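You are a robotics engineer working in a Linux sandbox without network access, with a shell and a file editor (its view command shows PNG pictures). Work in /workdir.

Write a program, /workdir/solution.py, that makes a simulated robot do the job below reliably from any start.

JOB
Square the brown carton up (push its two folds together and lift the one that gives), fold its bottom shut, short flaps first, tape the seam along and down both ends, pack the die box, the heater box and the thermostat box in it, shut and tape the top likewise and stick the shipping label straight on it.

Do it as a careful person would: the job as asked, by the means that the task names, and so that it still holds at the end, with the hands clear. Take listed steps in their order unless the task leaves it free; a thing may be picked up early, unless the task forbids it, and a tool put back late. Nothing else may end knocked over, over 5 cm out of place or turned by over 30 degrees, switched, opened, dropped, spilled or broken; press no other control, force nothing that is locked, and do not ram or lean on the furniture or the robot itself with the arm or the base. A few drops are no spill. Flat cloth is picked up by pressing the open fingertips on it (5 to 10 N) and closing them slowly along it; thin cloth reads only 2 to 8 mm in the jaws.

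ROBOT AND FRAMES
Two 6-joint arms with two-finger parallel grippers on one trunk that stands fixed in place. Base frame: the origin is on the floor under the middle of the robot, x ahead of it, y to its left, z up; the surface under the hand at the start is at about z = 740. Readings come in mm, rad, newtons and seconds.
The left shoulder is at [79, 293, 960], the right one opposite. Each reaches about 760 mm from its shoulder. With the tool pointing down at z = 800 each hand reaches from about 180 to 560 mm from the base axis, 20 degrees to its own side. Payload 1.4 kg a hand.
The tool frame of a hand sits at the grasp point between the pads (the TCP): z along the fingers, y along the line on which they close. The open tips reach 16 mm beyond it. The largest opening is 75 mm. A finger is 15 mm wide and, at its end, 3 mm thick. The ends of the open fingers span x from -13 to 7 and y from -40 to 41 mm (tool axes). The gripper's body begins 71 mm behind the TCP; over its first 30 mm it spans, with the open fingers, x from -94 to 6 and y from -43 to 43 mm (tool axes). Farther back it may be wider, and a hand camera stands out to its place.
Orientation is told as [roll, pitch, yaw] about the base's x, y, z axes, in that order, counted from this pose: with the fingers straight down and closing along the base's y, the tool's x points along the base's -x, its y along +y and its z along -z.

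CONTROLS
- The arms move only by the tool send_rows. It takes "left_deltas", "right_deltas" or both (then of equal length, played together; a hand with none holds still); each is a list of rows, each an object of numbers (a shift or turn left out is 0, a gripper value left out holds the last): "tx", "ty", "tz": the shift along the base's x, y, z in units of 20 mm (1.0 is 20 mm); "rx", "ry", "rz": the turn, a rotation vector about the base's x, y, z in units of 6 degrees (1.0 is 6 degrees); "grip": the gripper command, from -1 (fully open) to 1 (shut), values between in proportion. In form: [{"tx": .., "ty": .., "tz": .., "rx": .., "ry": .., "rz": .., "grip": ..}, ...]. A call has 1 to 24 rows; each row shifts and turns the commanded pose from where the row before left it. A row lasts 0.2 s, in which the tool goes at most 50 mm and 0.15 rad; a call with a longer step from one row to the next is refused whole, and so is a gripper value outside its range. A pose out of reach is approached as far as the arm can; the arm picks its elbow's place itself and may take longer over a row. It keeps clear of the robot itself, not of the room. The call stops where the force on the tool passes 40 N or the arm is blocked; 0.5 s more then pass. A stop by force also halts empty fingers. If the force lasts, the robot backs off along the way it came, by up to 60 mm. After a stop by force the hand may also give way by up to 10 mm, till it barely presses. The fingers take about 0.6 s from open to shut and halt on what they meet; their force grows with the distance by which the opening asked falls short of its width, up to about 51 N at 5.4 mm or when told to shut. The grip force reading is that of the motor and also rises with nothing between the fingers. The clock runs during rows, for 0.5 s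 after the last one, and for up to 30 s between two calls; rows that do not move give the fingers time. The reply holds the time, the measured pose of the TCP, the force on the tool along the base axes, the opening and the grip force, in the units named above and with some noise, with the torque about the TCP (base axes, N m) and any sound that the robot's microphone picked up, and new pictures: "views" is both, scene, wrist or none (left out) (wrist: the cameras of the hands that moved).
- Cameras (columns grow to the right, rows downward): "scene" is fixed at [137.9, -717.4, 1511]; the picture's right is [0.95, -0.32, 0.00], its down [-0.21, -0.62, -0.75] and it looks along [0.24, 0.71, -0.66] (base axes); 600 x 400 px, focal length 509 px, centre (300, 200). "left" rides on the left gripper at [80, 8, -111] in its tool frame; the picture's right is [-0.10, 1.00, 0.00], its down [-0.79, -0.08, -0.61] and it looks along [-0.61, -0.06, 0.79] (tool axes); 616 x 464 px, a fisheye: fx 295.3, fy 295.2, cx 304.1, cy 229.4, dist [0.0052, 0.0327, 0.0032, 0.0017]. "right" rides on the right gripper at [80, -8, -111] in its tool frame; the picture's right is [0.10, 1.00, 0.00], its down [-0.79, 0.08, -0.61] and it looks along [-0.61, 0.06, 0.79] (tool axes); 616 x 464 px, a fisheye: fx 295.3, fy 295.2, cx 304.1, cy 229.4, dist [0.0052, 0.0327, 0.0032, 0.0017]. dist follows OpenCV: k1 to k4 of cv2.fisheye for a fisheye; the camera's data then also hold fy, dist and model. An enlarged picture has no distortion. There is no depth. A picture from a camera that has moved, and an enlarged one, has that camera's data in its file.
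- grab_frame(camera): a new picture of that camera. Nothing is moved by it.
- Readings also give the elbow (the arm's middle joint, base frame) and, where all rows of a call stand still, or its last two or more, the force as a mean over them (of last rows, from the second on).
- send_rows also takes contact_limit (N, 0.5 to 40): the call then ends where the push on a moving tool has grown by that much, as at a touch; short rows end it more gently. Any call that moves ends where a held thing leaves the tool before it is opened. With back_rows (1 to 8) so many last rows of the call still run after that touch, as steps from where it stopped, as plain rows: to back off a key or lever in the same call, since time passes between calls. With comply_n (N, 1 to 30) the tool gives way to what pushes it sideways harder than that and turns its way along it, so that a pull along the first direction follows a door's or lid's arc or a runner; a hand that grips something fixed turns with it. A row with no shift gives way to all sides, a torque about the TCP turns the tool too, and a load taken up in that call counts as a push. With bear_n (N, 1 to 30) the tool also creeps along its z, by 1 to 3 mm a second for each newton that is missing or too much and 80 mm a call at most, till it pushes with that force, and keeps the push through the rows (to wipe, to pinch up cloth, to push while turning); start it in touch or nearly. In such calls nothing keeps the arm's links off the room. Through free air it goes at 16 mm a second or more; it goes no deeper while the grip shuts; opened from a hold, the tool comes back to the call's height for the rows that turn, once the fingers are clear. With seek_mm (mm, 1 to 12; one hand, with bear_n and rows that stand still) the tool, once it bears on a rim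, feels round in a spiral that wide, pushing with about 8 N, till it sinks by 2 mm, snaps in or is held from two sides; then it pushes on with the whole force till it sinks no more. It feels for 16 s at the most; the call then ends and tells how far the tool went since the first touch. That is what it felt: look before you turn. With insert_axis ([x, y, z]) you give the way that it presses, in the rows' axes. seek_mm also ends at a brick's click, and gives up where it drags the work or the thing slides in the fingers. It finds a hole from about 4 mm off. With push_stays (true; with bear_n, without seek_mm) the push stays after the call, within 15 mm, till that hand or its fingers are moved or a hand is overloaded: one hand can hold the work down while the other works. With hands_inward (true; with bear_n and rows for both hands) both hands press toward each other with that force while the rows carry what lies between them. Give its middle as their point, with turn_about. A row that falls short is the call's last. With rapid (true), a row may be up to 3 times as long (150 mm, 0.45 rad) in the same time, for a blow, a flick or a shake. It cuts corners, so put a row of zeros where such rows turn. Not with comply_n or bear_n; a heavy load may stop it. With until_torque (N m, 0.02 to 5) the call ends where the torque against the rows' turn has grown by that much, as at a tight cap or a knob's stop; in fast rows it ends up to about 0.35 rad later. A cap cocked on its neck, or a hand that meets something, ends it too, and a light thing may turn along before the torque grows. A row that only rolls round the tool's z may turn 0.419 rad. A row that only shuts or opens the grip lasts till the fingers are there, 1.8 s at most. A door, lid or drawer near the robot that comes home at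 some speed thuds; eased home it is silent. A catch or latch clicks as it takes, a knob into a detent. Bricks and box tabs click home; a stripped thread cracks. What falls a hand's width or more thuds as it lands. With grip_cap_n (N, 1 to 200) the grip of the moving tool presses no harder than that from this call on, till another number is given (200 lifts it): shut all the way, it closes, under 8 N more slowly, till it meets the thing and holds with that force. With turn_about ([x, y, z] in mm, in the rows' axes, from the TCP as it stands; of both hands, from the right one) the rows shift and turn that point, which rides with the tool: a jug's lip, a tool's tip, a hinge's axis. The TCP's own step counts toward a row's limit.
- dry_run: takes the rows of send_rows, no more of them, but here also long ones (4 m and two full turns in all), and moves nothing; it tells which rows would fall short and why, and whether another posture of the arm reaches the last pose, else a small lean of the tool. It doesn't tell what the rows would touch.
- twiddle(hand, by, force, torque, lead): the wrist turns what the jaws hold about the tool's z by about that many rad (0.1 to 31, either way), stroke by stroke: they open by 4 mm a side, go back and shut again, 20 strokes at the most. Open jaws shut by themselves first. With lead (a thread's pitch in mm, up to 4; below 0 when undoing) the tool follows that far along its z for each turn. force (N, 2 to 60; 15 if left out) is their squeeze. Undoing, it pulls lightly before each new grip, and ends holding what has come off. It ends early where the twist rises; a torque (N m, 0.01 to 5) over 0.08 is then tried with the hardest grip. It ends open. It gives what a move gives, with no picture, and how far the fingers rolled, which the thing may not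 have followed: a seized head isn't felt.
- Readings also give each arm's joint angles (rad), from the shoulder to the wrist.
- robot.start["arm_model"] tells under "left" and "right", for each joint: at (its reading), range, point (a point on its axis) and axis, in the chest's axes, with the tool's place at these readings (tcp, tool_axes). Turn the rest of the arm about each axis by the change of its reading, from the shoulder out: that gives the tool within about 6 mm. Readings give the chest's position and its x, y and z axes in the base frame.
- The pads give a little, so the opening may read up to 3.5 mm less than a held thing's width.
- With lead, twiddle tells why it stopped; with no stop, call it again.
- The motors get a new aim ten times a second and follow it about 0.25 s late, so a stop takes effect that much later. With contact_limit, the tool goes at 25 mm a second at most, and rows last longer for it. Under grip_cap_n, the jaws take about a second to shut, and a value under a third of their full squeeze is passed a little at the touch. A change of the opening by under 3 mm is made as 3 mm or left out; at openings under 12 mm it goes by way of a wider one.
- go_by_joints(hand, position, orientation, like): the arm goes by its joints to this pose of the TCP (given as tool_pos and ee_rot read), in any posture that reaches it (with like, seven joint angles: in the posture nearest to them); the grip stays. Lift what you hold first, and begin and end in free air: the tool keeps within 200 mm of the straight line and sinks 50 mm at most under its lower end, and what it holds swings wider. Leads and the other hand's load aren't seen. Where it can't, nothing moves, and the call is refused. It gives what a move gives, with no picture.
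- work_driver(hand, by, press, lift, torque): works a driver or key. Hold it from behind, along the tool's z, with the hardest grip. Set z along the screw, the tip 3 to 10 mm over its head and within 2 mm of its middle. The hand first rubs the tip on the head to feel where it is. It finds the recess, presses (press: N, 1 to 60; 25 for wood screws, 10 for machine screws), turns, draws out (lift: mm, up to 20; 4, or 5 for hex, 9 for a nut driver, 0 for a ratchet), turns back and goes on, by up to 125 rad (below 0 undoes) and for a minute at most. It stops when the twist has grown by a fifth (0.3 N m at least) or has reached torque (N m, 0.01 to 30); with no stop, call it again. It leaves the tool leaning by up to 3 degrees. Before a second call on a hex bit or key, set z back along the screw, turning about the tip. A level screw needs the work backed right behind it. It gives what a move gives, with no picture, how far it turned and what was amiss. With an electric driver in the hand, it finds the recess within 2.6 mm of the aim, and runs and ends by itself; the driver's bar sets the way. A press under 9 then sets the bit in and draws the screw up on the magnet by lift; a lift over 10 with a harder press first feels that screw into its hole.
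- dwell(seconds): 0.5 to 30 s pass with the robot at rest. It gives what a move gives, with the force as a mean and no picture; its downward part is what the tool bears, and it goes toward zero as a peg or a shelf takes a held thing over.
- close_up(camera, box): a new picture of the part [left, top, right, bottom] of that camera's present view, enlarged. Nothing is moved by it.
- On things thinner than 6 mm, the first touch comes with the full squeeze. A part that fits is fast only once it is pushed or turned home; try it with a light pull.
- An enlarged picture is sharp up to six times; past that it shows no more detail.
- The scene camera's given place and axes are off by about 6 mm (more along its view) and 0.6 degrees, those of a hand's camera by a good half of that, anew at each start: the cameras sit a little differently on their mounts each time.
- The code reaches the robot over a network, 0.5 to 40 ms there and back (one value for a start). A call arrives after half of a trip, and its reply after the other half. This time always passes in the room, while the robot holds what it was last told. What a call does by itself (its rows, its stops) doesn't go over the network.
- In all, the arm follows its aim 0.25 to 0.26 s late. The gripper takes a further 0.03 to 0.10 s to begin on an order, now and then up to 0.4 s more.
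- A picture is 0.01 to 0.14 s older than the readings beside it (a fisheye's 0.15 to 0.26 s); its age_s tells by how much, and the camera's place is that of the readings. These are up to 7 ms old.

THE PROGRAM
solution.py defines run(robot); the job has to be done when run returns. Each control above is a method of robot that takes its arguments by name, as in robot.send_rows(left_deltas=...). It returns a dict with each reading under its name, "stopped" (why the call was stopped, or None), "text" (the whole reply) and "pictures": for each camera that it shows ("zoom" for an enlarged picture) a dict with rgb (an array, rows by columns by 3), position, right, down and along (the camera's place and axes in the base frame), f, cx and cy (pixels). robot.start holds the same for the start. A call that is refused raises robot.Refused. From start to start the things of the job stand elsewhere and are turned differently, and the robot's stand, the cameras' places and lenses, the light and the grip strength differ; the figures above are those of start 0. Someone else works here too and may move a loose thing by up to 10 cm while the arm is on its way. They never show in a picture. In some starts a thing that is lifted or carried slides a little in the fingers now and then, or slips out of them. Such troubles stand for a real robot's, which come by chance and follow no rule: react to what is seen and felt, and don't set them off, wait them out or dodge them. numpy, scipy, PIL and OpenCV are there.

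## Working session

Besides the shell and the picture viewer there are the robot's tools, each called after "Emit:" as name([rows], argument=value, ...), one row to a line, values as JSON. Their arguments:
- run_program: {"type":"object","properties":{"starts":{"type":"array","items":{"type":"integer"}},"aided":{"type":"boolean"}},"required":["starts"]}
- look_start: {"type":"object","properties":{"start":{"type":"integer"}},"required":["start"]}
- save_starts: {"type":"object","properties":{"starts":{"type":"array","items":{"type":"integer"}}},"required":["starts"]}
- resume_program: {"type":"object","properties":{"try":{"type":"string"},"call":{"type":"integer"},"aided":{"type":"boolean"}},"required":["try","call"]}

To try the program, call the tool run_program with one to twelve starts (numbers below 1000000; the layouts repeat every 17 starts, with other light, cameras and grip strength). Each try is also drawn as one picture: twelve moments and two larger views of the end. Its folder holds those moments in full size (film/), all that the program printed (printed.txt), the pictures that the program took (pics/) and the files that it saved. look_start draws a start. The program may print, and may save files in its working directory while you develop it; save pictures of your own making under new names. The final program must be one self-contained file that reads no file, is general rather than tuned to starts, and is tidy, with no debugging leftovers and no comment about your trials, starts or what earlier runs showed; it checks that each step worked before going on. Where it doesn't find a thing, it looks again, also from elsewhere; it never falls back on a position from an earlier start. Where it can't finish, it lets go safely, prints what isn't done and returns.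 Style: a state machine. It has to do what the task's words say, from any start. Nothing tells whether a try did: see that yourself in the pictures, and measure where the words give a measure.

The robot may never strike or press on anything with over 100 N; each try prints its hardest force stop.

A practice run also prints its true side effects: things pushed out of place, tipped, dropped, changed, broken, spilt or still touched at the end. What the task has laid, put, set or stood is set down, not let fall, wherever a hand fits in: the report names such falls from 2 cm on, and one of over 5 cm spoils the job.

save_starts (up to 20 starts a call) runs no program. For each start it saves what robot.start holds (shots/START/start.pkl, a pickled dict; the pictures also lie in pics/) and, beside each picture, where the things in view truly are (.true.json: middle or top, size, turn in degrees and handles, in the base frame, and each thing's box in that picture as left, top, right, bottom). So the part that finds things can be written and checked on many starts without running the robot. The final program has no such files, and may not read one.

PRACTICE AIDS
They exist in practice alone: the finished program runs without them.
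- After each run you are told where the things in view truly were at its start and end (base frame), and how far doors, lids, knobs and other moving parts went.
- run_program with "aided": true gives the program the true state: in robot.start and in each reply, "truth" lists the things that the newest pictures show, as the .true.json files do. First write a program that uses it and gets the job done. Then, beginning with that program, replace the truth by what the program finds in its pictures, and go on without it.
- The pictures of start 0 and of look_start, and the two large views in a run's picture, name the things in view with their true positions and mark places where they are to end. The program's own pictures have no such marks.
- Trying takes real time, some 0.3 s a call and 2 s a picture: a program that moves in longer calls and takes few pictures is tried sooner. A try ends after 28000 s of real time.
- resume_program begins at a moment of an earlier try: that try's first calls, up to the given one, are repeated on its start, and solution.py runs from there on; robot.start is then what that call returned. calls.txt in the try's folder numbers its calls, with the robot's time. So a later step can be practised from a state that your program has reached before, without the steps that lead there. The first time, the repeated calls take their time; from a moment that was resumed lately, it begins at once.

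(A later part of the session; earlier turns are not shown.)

```bash
cd /workdir && ls src && wc -l src/*.py && ls runs | tail -12
```

```text
a_geo.py
b_arm.py
c_things.py
d_space.py
dev.py
e_see.py
f_sight.py
g_skill.py
h_job.py
survey.py
z_run.py
   114 src/a_geo.py
   294 src/b_arm.py
   209 src/c_things.py
   142 src/d_space.py
   114 src/dev.py
   260 src/e_see.py
   227 src/f_sight.py
   346 src/g_skill.py
   748 src/h_job.py
    12 src/survey.py
     2 src/z_run.py
  2468 total
098_start27
098_start28
098_start30
099_start25
100_start25
101_start28
102_start21
102_start22
102_start30
102_start8
103_start21
104_start30
```

Emit:
resume_program(try="104_start30", call=201, aided=true)

```text
start 30: the program ran to its end; ended at 462 s after 45 calls; force stops 0; side effects: sc carton front bottom is still touched; sc carton back bottom is still touched; picture: runs/105_start30/film.png
truly, at the start (base frame, mm): brown carton middle [409.0, -108.0, 742.0], turned -75.0 degrees; die box middle [382.0, 92.0, 760.0], turned -169.0 degrees; brown carton inside top [366.0, -120.0, 813.0], turned -75.0 degrees; heater box middle [477.0, 218.0, 758.0], turned 117.0 degrees; thermostat box middle [521.0, 88.0, 759.0], turned -83.0 degrees; shipping label middle [693.0, 125.0, 815.0], turned -100.0 degrees; brown carton left bottom flap middle [322.0, -100.0, 748.0], turned to 0.0 degrees (shut 90.0, open 0.0); brown carton front bottom flap middle [326.0, -130.0, 742.0], turned to 0.0 degrees (shut 90.0, open 0.0); brown carton left wall middle [402.0, -79.0, 748.0], turned to 2.0 degrees (shut 90.0, open 0.0); brown carton back bottom flap middle [362.0, -265.0, 751.0], turned to 0.0 degrees (shut 90.0, open 0.0); brown carton left top flap middle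 [481.0, -58.0, 748.0], turned to 0.0 degrees (shut 90.0, open 0.0); brown carton back wall middle [445.0, -243.0, 751.0], turned to 178.0 degrees (shut 90.0, open 0.0); brown carton front top flap middle [493.0, -86.0, 742.0], turned to 0.0 degrees (shut 90.0, open 0.0); brown carton back top flap middle [529.0, -221.0, 751.0], turned to 0.0 degrees (shut 90.0, open 0.0); label feeder middle [719.0, 121.0, 777.0], turned -100.0 degrees
truly, at the end (base frame, mm): brown carton middle [381.0, -158.0, 861.0], turned -46.0 degrees; die box middle [364.0, 238.0, 760.0], turned 105.0 degrees; brown carton inside top [433.0, -108.0, 905.0], turned -46.0 degrees; heater box middle [477.0, 218.0, 758.0], turned 117.0 degrees; thermostat box middle [545.0, 296.0, 759.0], turned 91.0 degrees; shipping label middle [693.0, 125.0, 815.0], turned -100.0 degrees; brown carton front bottom flap middle [407.0, -133.0, 911.0], turned to 90.3 degrees (shut 90.0, open 0.0); brown carton left bottom flap middle [388.0, -62.0, 907.0], turned to 90.0 degrees (shut 90.0, open 0.0); brown carton back bottom flap middle [465.0, -81.0, 930.0], turned to 57.1 degrees (shut 90.0, open 0.0); brown carton right bottom flap middle [480.0, -157.0, 907.0], turned to 90.0 degrees (shut 90.0, open 0.0); brown carton left wall middle [363.0, -36.0, 860.0], turned to 88.9 degrees (shut 90.0, open 0.0); brown carton right wall middle [504.0, -183.0, 860.0], turned to 88.9 degrees (shut 90.0, open 0.0); brown carton back wall middle [486.0, -61.0, 859.0], turned to 91.1 degrees (shut 90.0, open 0.0); brown carton front top flap middle [377.0, -162.0, 775.0], turned to -6.1 degrees (shut 90.0, open 0.0); brown carton left top flap middle [363.0, -36.0, 778.0], turned to -0.0 degrees (shut 90.0, open 0.0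); brown carton back top flap middle [479.0, -68.0, 774.0], turned to 14.9 degrees (shut 90.0, open 0.0)
truly, parts that move: brown carton left bottom flap turns from 90 (shut) to 0 (open) degrees: 0 at the start, 0 to 141.1 on the way, 90 at the end; brown carton front bottom flap turns from 90 (shut) to 0 (open) degrees: 0 at the start, 0 to 90.3 on the way, 90.3 at the end; brown carton left wall turns from 90 (shut) to 0 (open) degrees: 2 at the start, 2 to 89.2 on the way, 88.9 at the end; brown carton back bottom flap turns from 90 (shut) to 0 (open) degrees: 0 at the start, 0 to 65.9 on the way, 57.1 at the end; brown carton left top flap turns from 90 (shut) to 0 (open) degrees: 0 at the start, 0 to 0 on the way, -0 at the end; brown carton back wall turns from 90 (shut) to 0 (open) degrees: 178 at the start, 90.8 to 178 on the way, 91.1 at the end; brown carton front top flap turns from 90 (shut) to 0 (open) degrees: 0 at the start, -8.7 to 1 on the way, -6.1 at the end; brown carton back top flap turns from 90 (shut) to 0 (open) degrees: 0 at the start, 0 to 14.9 on the way, 14.9 at the end
fold long flap: the flap doesn't go down
fold long flap: the flap doesn't go down
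Not done: fold the bottom shut, tape the bottom, pack the boxes, shut the top, tape the top, stick the label on straight, put the tape gun back
calls 246 t 462
```

```bash
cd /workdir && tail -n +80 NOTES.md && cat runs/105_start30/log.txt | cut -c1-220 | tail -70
```

```text
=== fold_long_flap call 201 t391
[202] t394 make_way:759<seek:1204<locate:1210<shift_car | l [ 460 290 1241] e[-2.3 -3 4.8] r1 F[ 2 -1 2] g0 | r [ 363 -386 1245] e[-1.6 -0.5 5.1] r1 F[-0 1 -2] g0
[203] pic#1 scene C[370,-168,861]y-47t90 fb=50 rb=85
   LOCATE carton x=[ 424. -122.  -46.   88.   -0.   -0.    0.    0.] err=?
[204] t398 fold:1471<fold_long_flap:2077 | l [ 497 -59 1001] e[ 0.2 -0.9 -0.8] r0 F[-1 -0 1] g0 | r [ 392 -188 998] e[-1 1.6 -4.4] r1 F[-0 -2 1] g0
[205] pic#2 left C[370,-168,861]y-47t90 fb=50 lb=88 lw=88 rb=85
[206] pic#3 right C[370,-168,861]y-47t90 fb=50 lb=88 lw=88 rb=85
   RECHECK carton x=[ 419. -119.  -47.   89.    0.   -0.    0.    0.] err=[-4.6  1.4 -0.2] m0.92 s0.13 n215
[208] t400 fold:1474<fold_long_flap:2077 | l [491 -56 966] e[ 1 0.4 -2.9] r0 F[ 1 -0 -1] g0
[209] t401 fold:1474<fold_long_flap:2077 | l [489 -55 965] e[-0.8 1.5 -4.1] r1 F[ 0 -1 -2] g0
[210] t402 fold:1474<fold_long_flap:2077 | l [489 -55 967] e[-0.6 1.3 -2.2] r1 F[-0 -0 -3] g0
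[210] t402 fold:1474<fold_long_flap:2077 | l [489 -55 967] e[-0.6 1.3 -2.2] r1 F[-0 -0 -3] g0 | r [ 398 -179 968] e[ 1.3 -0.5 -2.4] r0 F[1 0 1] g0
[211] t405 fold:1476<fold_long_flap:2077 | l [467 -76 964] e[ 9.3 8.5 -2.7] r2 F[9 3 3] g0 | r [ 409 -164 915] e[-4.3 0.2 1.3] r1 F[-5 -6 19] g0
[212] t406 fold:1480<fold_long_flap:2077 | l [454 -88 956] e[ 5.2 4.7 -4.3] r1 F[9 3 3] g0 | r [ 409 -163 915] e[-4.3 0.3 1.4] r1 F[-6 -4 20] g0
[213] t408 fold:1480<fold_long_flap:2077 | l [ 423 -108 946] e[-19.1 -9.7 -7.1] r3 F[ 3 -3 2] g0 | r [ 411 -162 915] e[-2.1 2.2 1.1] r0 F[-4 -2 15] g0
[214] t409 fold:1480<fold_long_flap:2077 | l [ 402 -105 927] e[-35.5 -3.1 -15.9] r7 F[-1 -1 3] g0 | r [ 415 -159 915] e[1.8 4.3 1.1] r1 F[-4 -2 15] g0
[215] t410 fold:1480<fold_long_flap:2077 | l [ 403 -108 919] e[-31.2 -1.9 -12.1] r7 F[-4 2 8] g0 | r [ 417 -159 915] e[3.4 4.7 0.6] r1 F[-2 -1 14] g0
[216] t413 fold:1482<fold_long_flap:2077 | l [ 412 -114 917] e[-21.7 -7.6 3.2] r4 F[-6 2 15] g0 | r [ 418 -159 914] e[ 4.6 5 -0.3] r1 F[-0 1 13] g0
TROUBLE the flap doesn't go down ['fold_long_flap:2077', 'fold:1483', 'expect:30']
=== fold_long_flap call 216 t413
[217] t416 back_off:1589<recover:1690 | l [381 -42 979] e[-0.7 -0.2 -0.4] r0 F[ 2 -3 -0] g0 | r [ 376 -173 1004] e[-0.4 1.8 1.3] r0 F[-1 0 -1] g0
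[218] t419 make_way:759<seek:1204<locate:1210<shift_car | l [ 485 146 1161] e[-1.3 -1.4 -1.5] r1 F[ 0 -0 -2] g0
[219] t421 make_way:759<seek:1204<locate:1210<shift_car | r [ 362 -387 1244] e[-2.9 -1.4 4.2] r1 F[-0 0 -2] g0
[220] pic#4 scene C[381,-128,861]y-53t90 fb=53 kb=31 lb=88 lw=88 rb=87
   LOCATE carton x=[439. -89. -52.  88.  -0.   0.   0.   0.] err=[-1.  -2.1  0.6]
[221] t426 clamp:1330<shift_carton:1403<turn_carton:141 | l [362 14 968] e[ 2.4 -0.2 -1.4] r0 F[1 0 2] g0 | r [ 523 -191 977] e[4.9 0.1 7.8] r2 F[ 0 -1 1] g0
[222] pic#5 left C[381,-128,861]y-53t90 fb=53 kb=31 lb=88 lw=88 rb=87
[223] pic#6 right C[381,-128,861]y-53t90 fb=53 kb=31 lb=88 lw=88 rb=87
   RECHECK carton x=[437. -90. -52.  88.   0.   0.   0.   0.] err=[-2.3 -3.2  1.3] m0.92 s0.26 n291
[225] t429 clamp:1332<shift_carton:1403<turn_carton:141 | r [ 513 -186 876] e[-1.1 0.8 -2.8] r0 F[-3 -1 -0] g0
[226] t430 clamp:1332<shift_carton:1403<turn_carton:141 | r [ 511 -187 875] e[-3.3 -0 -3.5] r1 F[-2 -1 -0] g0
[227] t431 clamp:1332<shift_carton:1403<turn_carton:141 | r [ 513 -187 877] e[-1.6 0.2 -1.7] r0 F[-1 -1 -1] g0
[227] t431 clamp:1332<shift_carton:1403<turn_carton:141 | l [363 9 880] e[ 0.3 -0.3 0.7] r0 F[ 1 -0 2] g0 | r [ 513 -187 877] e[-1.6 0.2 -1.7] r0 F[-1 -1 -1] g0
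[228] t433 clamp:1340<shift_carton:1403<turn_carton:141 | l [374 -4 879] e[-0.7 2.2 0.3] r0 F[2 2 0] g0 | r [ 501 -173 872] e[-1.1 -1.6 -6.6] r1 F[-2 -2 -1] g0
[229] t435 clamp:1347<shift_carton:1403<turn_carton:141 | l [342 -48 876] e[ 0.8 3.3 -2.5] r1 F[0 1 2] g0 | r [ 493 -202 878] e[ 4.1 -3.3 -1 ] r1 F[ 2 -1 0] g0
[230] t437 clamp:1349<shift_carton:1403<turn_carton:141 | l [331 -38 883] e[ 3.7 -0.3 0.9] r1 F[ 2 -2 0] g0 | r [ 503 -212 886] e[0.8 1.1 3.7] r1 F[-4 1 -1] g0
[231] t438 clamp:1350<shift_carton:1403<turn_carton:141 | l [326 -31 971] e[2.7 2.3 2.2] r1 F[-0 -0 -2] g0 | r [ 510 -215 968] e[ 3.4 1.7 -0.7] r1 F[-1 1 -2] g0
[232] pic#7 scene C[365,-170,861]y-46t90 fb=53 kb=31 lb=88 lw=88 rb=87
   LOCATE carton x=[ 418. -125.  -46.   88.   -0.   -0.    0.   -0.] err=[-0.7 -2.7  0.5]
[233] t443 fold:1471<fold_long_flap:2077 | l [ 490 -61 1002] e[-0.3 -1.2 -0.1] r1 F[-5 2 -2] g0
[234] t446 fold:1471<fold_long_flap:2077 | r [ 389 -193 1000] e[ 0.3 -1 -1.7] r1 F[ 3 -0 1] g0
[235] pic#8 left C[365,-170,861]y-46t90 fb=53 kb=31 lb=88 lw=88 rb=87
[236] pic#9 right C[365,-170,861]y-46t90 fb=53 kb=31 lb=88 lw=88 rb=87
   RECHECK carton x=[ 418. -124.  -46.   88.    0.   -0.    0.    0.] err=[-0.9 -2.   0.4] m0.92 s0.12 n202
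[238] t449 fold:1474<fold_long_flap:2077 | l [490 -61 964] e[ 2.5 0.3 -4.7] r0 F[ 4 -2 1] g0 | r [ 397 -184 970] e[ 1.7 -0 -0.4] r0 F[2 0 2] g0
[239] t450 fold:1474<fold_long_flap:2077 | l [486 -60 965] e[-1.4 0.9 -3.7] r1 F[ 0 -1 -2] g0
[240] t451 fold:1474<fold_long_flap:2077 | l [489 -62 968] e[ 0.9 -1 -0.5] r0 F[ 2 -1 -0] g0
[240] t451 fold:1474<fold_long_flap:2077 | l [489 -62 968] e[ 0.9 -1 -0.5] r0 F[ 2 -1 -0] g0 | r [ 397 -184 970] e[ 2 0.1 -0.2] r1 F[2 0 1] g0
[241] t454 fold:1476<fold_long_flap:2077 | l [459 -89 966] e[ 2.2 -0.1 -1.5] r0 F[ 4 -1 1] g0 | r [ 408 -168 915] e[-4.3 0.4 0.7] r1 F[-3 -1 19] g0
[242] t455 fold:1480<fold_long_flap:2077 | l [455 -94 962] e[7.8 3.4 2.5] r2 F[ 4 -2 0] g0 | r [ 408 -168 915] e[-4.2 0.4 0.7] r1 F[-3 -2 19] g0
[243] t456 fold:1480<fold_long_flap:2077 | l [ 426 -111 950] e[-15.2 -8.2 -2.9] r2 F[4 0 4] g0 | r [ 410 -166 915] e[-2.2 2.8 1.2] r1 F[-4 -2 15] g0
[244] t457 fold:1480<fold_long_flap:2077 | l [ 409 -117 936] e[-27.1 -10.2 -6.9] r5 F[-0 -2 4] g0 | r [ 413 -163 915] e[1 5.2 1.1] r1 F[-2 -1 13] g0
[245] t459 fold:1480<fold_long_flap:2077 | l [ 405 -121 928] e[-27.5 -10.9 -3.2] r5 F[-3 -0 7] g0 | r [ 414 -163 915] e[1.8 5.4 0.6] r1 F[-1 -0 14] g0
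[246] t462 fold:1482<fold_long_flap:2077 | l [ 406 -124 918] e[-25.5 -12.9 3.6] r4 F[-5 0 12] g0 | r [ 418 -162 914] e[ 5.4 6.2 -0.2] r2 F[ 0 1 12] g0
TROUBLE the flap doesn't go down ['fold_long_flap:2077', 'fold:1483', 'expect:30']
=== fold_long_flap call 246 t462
```

```bash
cd /workdir && cat src/g_skill.py
```

```text
# ---------------------------------------------------------------- the hands' skills

class Grip:
    """How a thing is held: the TCP and the tool's axes in the thing's own axes, the width between the jaws, and its drawbacks."""

    def __init__(self, at, R, width, opening, squeeze, cost=0.0):
        self.at, self.R, self.width, self.opening, self.squeeze, self.cost = at, R, width, opening, squeeze, cost

    def goal(self, x, up=0.0, back=0.0, **how):
        R = rz(x[2]) @ self.R
        return Goal(on_table(x) + rz(x[2]) @ self.at + up*EZ - back*R[:, 2], R, point=TCP, **how)

    def moved(self, shift, turn=np.eye(3)):
        return Grip(shift + turn @ self.at, turn @ self.R, self.width, self.opening, self.squeeze, self.cost)


class Hands:
    """What the hands can do."""
    SIDES = {LEFT: 0, RIGHT: 180}
    CLAMP_RANGE = -138, -42
    BACKING = (-25, 90), (-20, -16), (-4, -16, 0)
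    HOLDING = (5, 90), (15, 58), (30, 35, 2), (37, 17, 6), (38, 2, 12)

    def __init__(self, rig):
        self.rig, self.space = rig, Space(rig)
        self.sight = Sight(rig, self.space)
        self.things, self.carton = self.sight.things, self.sight.things['carton']
        self.held, self.packed, self.tries = {}, [], 1

    def stand_aside(self, *hands):
        self.space.make_way(self.sight.wide.eye, self.carton.corners(), hands, 270)

    def lean(self, h, slants, spots, later=(), twists=(0, -25, 25)):
        """Axes in which shut fingers best reach these spots (a place and the heading of the push), as for a push along x.

        At the later spots the carton has come along."""
        options = grid(slants, range(-30, 55, 10), twists, (1, -1))
        R = np.array([frame(V(tand(slant), side*tand(pitch), -1), y=-side*EX) @ rz(twist) for slant, pitch, twist, side in options])
        rate = np.min([self.space.rate(h, at, rz(a) @ R, gap=0, tips=False, **{how: ['carton']})
                       for how, places in (('touching', spots), ('without', later)) for at, a in places], 0)
        best = np.argmax(np.minimum(rate, 22) - np.abs(options[:, :3] - V(slants[0], 10, 0)) @ V(0.15, 0.05, 0.08))
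        expect(rate[best] > -5*self.tries, f'no room for the {h} hand')
        return R[best]

    def press(self, h, normal, force, point=TIP):
        """Presses on a face that is about where the hand is meant to be; returns how much farther on it is."""
        start = self.rig.wanted(h, point)[0]
        for _ in range(4):
            self.rig.move(**{h: Goal(push=force*normal, point=point)})
            at = self.rig.wanted(h, point)[0]
            beyond = (self.rig.where(h, point) - at) @ normal
            self.rig.move(**{h: Goal(at + beyond*normal, push=force*normal, point=point)}, speed=60)
            if abs(beyond) < 3:
                break
        return (self.rig.where(h, point) - start) @ normal

    def clamp(self, strides, half, hover, squeeze, planted=None):
        """Takes the carton between the shut fingers of both hands and carries it along paths of middles and headings.

        The flat one is first pushed up to a planted hand, so that the tips on the table get under its thin edge. Before each
        of these strides the hold is checked, and the arms make up for their lag."""
        rig, path = self.rig, sum(strides, [])
        (first, a), (last, b) = path[0], path[-1]
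        stops = [(first, a), (first + hover*EZ, a), *path[1:], (last + hover*EZ, b)]
        R, offset, wide = {}, dict.fromkeys(HANDS, np.zeros(3)), 11 if planted else 20

        def facing(h, c):
            return self.SIDES[h] - 90 + 0.6*(c + 90)
        for h, side in self.SIDES.items():
            spots = [(middle - (half + wide - 4)*toward(c + side), facing(h, c)) for middle, c in stops]
            R[h] = self.lean(h, (12, 20, 4) if planted else (32, 40, 48, 22), spots[:2], spots[2:])

        def goals(middle, c, out, force=None, lift=0, down=0):
            return {h: Goal(middle + offset[h] - (half + out)*toward(c + side), rz(facing(h, c)) @ R[h], 0,
                            None if force is None else force*toward(c + side) + (lift - down*(h == planted))*EZ)
                    for h, side in self.SIDES.items()}

        def go(*steps, **how):
            rig.move(**{h: [goals(*step)[h] for step in steps] for h in HANDS}, **how)

        def check(c):
            span = (rig.where(RIGHT) - rig.where(LEFT)) @ toward(c)
            expect(-25 < span - 2*half < 15, "the carton isn't between the fingers")
        self.space.approach(**goals(first + hover*EZ, a, wide + 6))
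        self.sight.recheck('carton', *HANDS)
        go((first + 25*bool(planted)*EZ, a, wide), settle=3)
        if planted:
            go((first - 6*EZ, a, wide, 0), speed=60)
            offset = {h: (rig.where(h) - first + 0.25*rig.force(h))*EZ + 1.5*(1 - 2*(h == planted))*EZ for h in HANDS}
            back = toward(a + self.SIDES[planted])
            go((first, a, wide, 0, 0, 6), (first - (wide + 4)*back, a, -4, 0, 0, 6), speed=30)
            go((first - wide*back, a, 0, squeeze, 0, 6), speed=30)
        else:
            go((first, a, wide, 0), (first, a, -4, 0), (first, a, 0, squeeze/2), speed=40)
        c = a
        for stride in strides:
            check(c)
            for h in HANDS:
                rig.steer(h, [toward(c), EZ][:1 + bool(planted)])
            steps = [(*stop, 0, squeeze, 0.7*len(self.packed)) for stop in stride]
            go(*steps, *[(last, b, 0, 0)]*(stride is strides[-1]), speed=70, turn=20)
            c = stride[-1][1]
        go((last + 3*EZ, b, wide, 0), speed=60)
        go((last + hover*EZ, b, wide + 6))

    def quarter_turns(self, yaw, turn):
        """Splits a turn of the carton into clampings: for each the side that is taken (0 to 3) and the share of the turn done."""
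        steps, done = [], 0.0
        while not steps or abs(turn - done) > 2:
            headings = wrap(yaw + done + 90*np.arange(4) + 90) - 90
            gains = np.clip(headings + turn - done, *self.CLAMP_RANGE) - headings
            usable = (headings >= self.CLAMP_RANGE[0] - 8) & (headings <= self.CLAMP_RANGE[1] + 8)
            side = int(np.argmin(np.abs(turn - done - gains) + 1000*~usable + 3*(np.arange(4) % 2)))
            done += gains[side]
            steps.append((side, min(1.0, done/turn) if abs(turn) > 2 else 1.0))
        return steps[:-1] + [(steps[-1][0], 1.0)]

    def sweep(self, states, sides):
        """Points that the carton covers in these states, with room for the fingers on these sides."""
        a, b = self.carton.reach()
        sheet = grid(np.linspace(-a, a, int(a/15)), np.linspace(-b, b, int(b/15)), [15] if self.carton.flat else [25, 75])
        fingers = grid((-1, 1), (-15, 0, 15), (45,)) if self.carton.flat else np.zeros((0, 3))
        return np.vstack([on_table(x) + np.vstack([sheet, fingers*V((a, b)[side % 2] + 35, 1, 1) @ rz(90*side).T]) @ rz(x[2]).T
                          for x, side in zip(states, sides)])

    def way_for_carton(self, target, loose=()):
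        """The clearest way to a place and heading: its states, the side that is clamped at each, and the least room on it."""
        start = self.carton.x[:3]
        steps = self.quarter_turns(start[2], target[2] - start[2])
        shares = np.concatenate([np.linspace(a, b, 6) for a, (_, b) in zip([0] + [share for _, share in steps], steps)])
        sides = np.repeat([side for side, _ in steps], 6)
        ways = []
        for bulge in grid((0, -25, 25, -50), (0, -25, 25, -50, 50), (0,)):
            states = start + shares[:, None]*(target - start) + np.sin(math.pi*shares)[:, None]*bulge
            room = np.array([self.space.distance(self.sweep([x], [side]), ['carton', *loose]).min() for x, side in zip(states, sides)])
            ways.append((np.minimum(room, 20).mean() + min(room[1:].min(), 15) - 0.04*norm(bulge), states, room[1:].min()))
            if ways[-1][0] >= 35:
                break
        _, states, room = max(ways, key=lambda way: way[0])
        return states, sides, room

    def shift_carton(self, target, slack=V(15, 15, 5)):
        """Slides the carton to a place and heading; where it has stayed behind the soft arms, they then aim farther."""
        carton, last = self.carton, False
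        for attempt in range(7):
            self.sight.locate('carton')
            miss = target - carton.x[:3]
            if (np.abs(miss) < slack*max(1, attempt/3)).all():
                return
            states, sides, _ = self.way_for_carton(target + last*0.7*np.clip(miss, -12, 12))
            last = len(sides) == 6
            height = TABLE if carton.flat else carton.middle()[2] + 18
            path = [(V(x, y, height), wrap(yaw + 90*sides[0])) for x, y, yaw in states[:6]]
            lifted = [(middle + (11 if carton.flat else 4)*EZ, a) for middle, a in path]
            how = (70, 5 if sides[0] % 2 else 8, RIGHT if sides[0] == 2 else LEFT) if carton.flat else (90, 6)
            strides = [path[:1] + lifted, lifted[-1:], [lifted[-1], path[-1]]] if self.packed else [[path[0], *lifted, path[-1]]]
            self.clamp(strides, carton.reach()[sides[0] % 2] + carton.flat, *how)
            carton.x[:3] = states[5]
        raise Trouble("the carton doesn't go where it should")

    def turn_carton(self, degrees, place=None):
        """Slides the standing carton to its place, with either end toward this heading."""
        yaw = self.carton.x[2]
        self.shift_carton(V(*(self.bench if place is None else place), yaw + wrap(degrees - yaw, 180)))

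    def roll_carton(self, before, height, place, form, *others):
        """Rolls the carton a quarter turn away from the robot, into another form, and sets it down at a place.

        It is lifted by a point on its ends, so far before its middle and at this height, and swings round by its own weight.
        While both ends are open it would shear if it hung free, so then an edge stays on the table."""
        carton = self.carton
        carton.x[2] = a = wrap(carton.x[2] + 90, 180) - 90
        ahead, lying = toward(a + 90), carton.form.lying
        at = carton.place - before*ahead + height*EZ + lying*(height - 72)/tand(carton.x[3])*toward(a)
        beyond = before + (74 if not lying else 52 if carton.form.lower_shut else 121)
        clear, short, early = (18, 10, 0) if form.lower_shut else (8, 24, 25)
        end = on_table(place) + (height - early - (74 if lying else 121))*ahead + (beyond - 1)*EZ
        top = end*FLAT + (TABLE + math.hypot(beyond, height) + clear)*EZ - short*ahead
        path = [(at + s*(top - at), a) for s in np.linspace(0, 1, 4)] + [(top + s*(end - top) + lift*EZ, a) for s, lift in ((0.5, 0), (1, 0), (1, -1))]
        carton.forms = [carton.form, form, *others]
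        try:
            self.clamp([path[:4], path[4:]], 104, 100, 5)
            carton.x[:2], carton.form = place, form
        finally:
            carton.x[3], carton.doubt[3] = 90 if form.lower_shut else carton.x[3], 3 if form.lower_shut else 12
            self.lose_sight((carton.x[:2] + place)/2, (220, 300, 176))

    def lose_sight(self, place, size):
        """Till the carton is seen again, the arms keep out of all the room that it may take up."""
        self.space.things['carton'] = bulk(V(*place[:2], self.carton.x[2]), size)

    def fold(self, flap, path, rest, remedy=None):
        """One hand pushes a flap in about its crease, while the other keeps the carton from sliding; it springs back to rest.

        The path gives the fingertips' way inward and upward from the crease, and the slope and strength of their push.
        Too weak a push would slide down the flap and too strong a one over its edge, so it is suited to the flap on the way.
        The other hand stays behind the far wall; for the last flap it holds the far one down, lest the short ones jam between them."""
        rig, carton, last = self.rig, self.carton, flap == 3
        crease, inward = carton.crease(flap)
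        h, a = (LEFT if inward[1] < 0 else RIGHT), heading(inward)
        across = (carton.LONG, carton.SHORT)[flap > 1] + carton.CARD
        above, before, *way, stay = self.HOLDING if last else self.BACKING

        def spot(d, z, far=False):
            return crease + (across - d if far else d)*inward + z*EZ + 30*far*last*cross(EZ, inward)
        form, carton.form = carton.form, carton.form.folded(120, *range(flap - last, flap + 1))
        try:
            pusher = rz(a) @ self.lean(h, (22, 30, 14), [(spot(*step[:2]), a) for step in [(-25, 90), *path]])
            holder = rz(a + 180) @ self.lean(OTHER[h], (25, 33, 17), [(spot(*step[:2], True), a + 180) for step in (above, stay)])
        finally:
            carton.form = form

        def go(*steps, **how):
            rig.move(**{h: [Goal(spot(d, z), pusher, 0, push) for (d, z, push), _ in steps],
                        OTHER[h]: [Goal(spot(d, z, True), holder, 0, push) for _, (d, z, push) in steps]}, **how)

        def push(step, more=0):
            d, z, slope, force = step
            force = force*(slope > form.flaps[flap] - 8) + more
            return (d, z, force*(cosd(slope)*inward - sind(slope)*EZ)), (*stay[:2], -0.7*force*cosd(slope)*inward - stay[2]*EZ)

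        def behind(step):
            """How far the fingertips are short of their way inward, measured from the other hand."""
            return step[0] + (rig.where(OTHER[h]) - rig.where(h)) @ inward - across + stay[0] - 2
        self.space.approach(**{h: Goal(spot(-25, 90), pusher, 0), OTHER[h]: Goal(spot(*above, True), holder, 0)})
        self.sight.recheck('carton', *HANDS)
        crease = carton.crease(flap)[0]
        go(((-22, 57, None), (*before, None)), settle=3)
        carton.forms = [form.folded(angle, flap) for angle in (rest, 0, rest/2)]
        go(*[((-12, 57, TOUCH), (d, z, -force*EZ)) for d, z, force in (*way, stay)], *map(push, path[:3]), speed=60)
        more = 0
        for done, step in zip(path[2:-3], path[3:-2]):
            more += 0.1*np.clip(behind(done), -15, 15)
            go(push(step, more), speed=60)
        expect(behind(path[-3]) < 27, "the flap doesn't give", remedy)
        go(*map(push, path[-2:]), speed=60, hold=10*(flap > 1))
        expect(norm(rig.lag(h)) < 20 and abs(behind(path[-1])) < 17, "the flap doesn't go down", remedy)
        go(((50, 22, TOUCH), (*(way or [stay])[-1][:2], TOUCH)), ((35, 55, TOUCH), (*before, TOUCH)), speed=80)
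        go(((25, 90, None), (*above, None)))
        carton.form, carton.forms = carton.forms[0], []

    def rate_grips(self, h, name, grips, x):
        """How well a thing in this state can be taken with each grip."""
        at, R = (np.array([getattr(grip, part) for grip in grips]) for part in ('at', 'R'))
        at, R, gaps = on_table(x) + at @ rz(x[2]).T, rz(x[2]) @ R, np.array([grip.opening for grip in grips])
        rate = np.zeros(len(grips))
        for gap in set(gaps):
            k = gaps == gap
            rate[k] = np.min([self.space.rate(h, at[k] - back*R[k, :, 2], R[k], TCP, gap=gap, without=[name]) for back in (0, 35, 70)], 0)
        return rate

    def grasp(self, h, name, grip):
        rig, arm, thing = self.rig, self.rig.arm[h], self.things[name]
        self.space.approach(**{h: grip.goal(thing.x, back=70, gap=grip.opening)})
        self.sight.recheck(name, h)
        rig.move(**{h: grip.goal(thing.x, back=30)}, settle=2)
        rig.move(**{h: grip.goal(thing.x, push=TOUCH)}, speed=80)
        if norm(rig.lag(h, TCP)) > 7:
            rig.steer(h, [], TCP)
            rig.move(**{h: grip.goal(thing.x, push=TOUCH)})
        expect(norm(rig.lag(h, TCP)) < 9, f"the hand doesn't get down to the {name}")
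        rig.move(**{h: Goal(gap=0, push=TOUCH)}, hold=7, cap=grip.squeeze)
        if not -6 < rig.gap(h) - grip.width < 4:
            rig.move(**{h: Goal(gap=grip.opening, push=TOUCH)}, hold=3, cap=200)
            raise Trouble(f"the {name} isn't in the fingers")
        off = grip.R.T @ (thing.axes.T @ (rig.where(h, TCP) - thing.place) - grip.at)
        grip = grip.moved(grip.R @ (off*V(1, 0, 1)))
        balls = thing.balls()
        arm.held = np.column_stack([(balls[:, :3] - grip.at) @ grip.R, balls[:, 3]])
        arm.load = thing.weight, arm.held[:, :3].mean(0)
        self.held[h] = name, grip
        del self.space.things[name]

    def take(self, h, name, grip):
        self.grasp(h, name, grip)
        self.rig.move(**{h: self.held[h][1].goal(self.things[name].x, up=25)}, speed=100)

    def feel_grip(self, h):
        name, grip = self.held[h]
        expect(self.rig.gap(h) > grip.width - 8, f'the {name} has slipped out of the fingers')
        return name, grip

    def check_grip(self, h, form, *cameras):
        """Looks how a held thing sits in the fingers by now."""
        name, grip = self.feel_grip(h)
        tcp, R = self.rig.pose(h)
        axes = R @ grip.R.T
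        seen = self.sight.check_hold(h, form, tcp - axes @ grip.at, axes, (5, 1.5, 5, 0.7, 5, 0.7), *cameras)
        if seen is not None:
            origin, axes = seen
            self.held[h] = name, Grip(axes.T @ (tcp - origin), axes.T @ R, grip.width, grip.opening, grip.squeeze)

    def lower(self, h, goals):
        """Takes what a hand holds down through these goals, till it bears on something; returns how far above the last it is."""
        rig = self.rig
        free = rig.force(h)[2]
        for k, goal in enumerate(goals + goals[-1:]*3):
            if k >= len(goals):
                if rig.lag(h, TCP)[2] < 4:
                    break
                rig.steer(h, [EX, EY], TCP, 0.8)
            rig.move(**{h: goal}, speed=50)
            if rig.force(h)[2] - free > 9 and rig.lag(h, TCP)[2] > 3:
                break
        self.feel_grip(h)
        return (rig.where(h, TCP) - goals[-1].at)[2]

    def let_go(self, h, gap):
        name, _ = self.held.pop(h)
        arm = self.rig.arm[h]
        arm.held, arm.load = np.zeros((0, 4)), None
        self.rig.move(**{h: Goal(gap=gap, push=TOUCH)}, hold=3, cap=200)
        return name

    def put(self, h, x):
        """Sets what a hand holds down on the table."""
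        grip = self.held[h][1]
        self.space.approach(**{h: grip.goal(x, up=28)})
        self.rig.move(**{h: grip.goal(x, up=20)}, settle=3)
        self.lower(h, [grip.goal(x, up=up, push=TOUCH) for up in (8, -2)])
        self.leave(h, x)

    def leave(self, h, x):
        name, grip = self.held[h]
        self.things[name].x, self.space.things[name] = x, self.things[name]
        self.let_go(h, grip.opening)
        self.rig.move(**{h: grip.goal(x, back=70)})

    def back_off(self):
        """Takes both hands off whatever they touch; what they have lost is noted as lying about."""
        for h, (name, grip) in list(self.held.items()):
            if self.rig.gap(h) < grip.width - 8:
                self.space.things[self.let_go(h, grip.opening)] = self.things[name]
                self.things[name].forms = fallen_forms(name)
        goals = {}
        for h in HANDS:
            at, R = self.rig.where(h), self.rig.wanted(h)[1]
            away = unit((at - self.carton.place)*FLAT)
            ways = np.array([at + far*unit(way) for far in (100, 70, 35, 10) for way in (-R[:, 2], EZ - R[:, 2], EZ, EZ + away)])
            q, margin = self.rig.arm[h].solve(ways - R @ TIP, np.array([R]*len(ways)))
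            worth = np.minimum(np.minimum(margin, self.space.room({h: q})), 15) - 0.7*np.arange(len(ways))
            goals[h] = [Goal(at, push=TOUCH), Goal(ways[np.argmax(worth)])]
        self.rig.move(**goals, speed=100)
        self.rig.realign()
```

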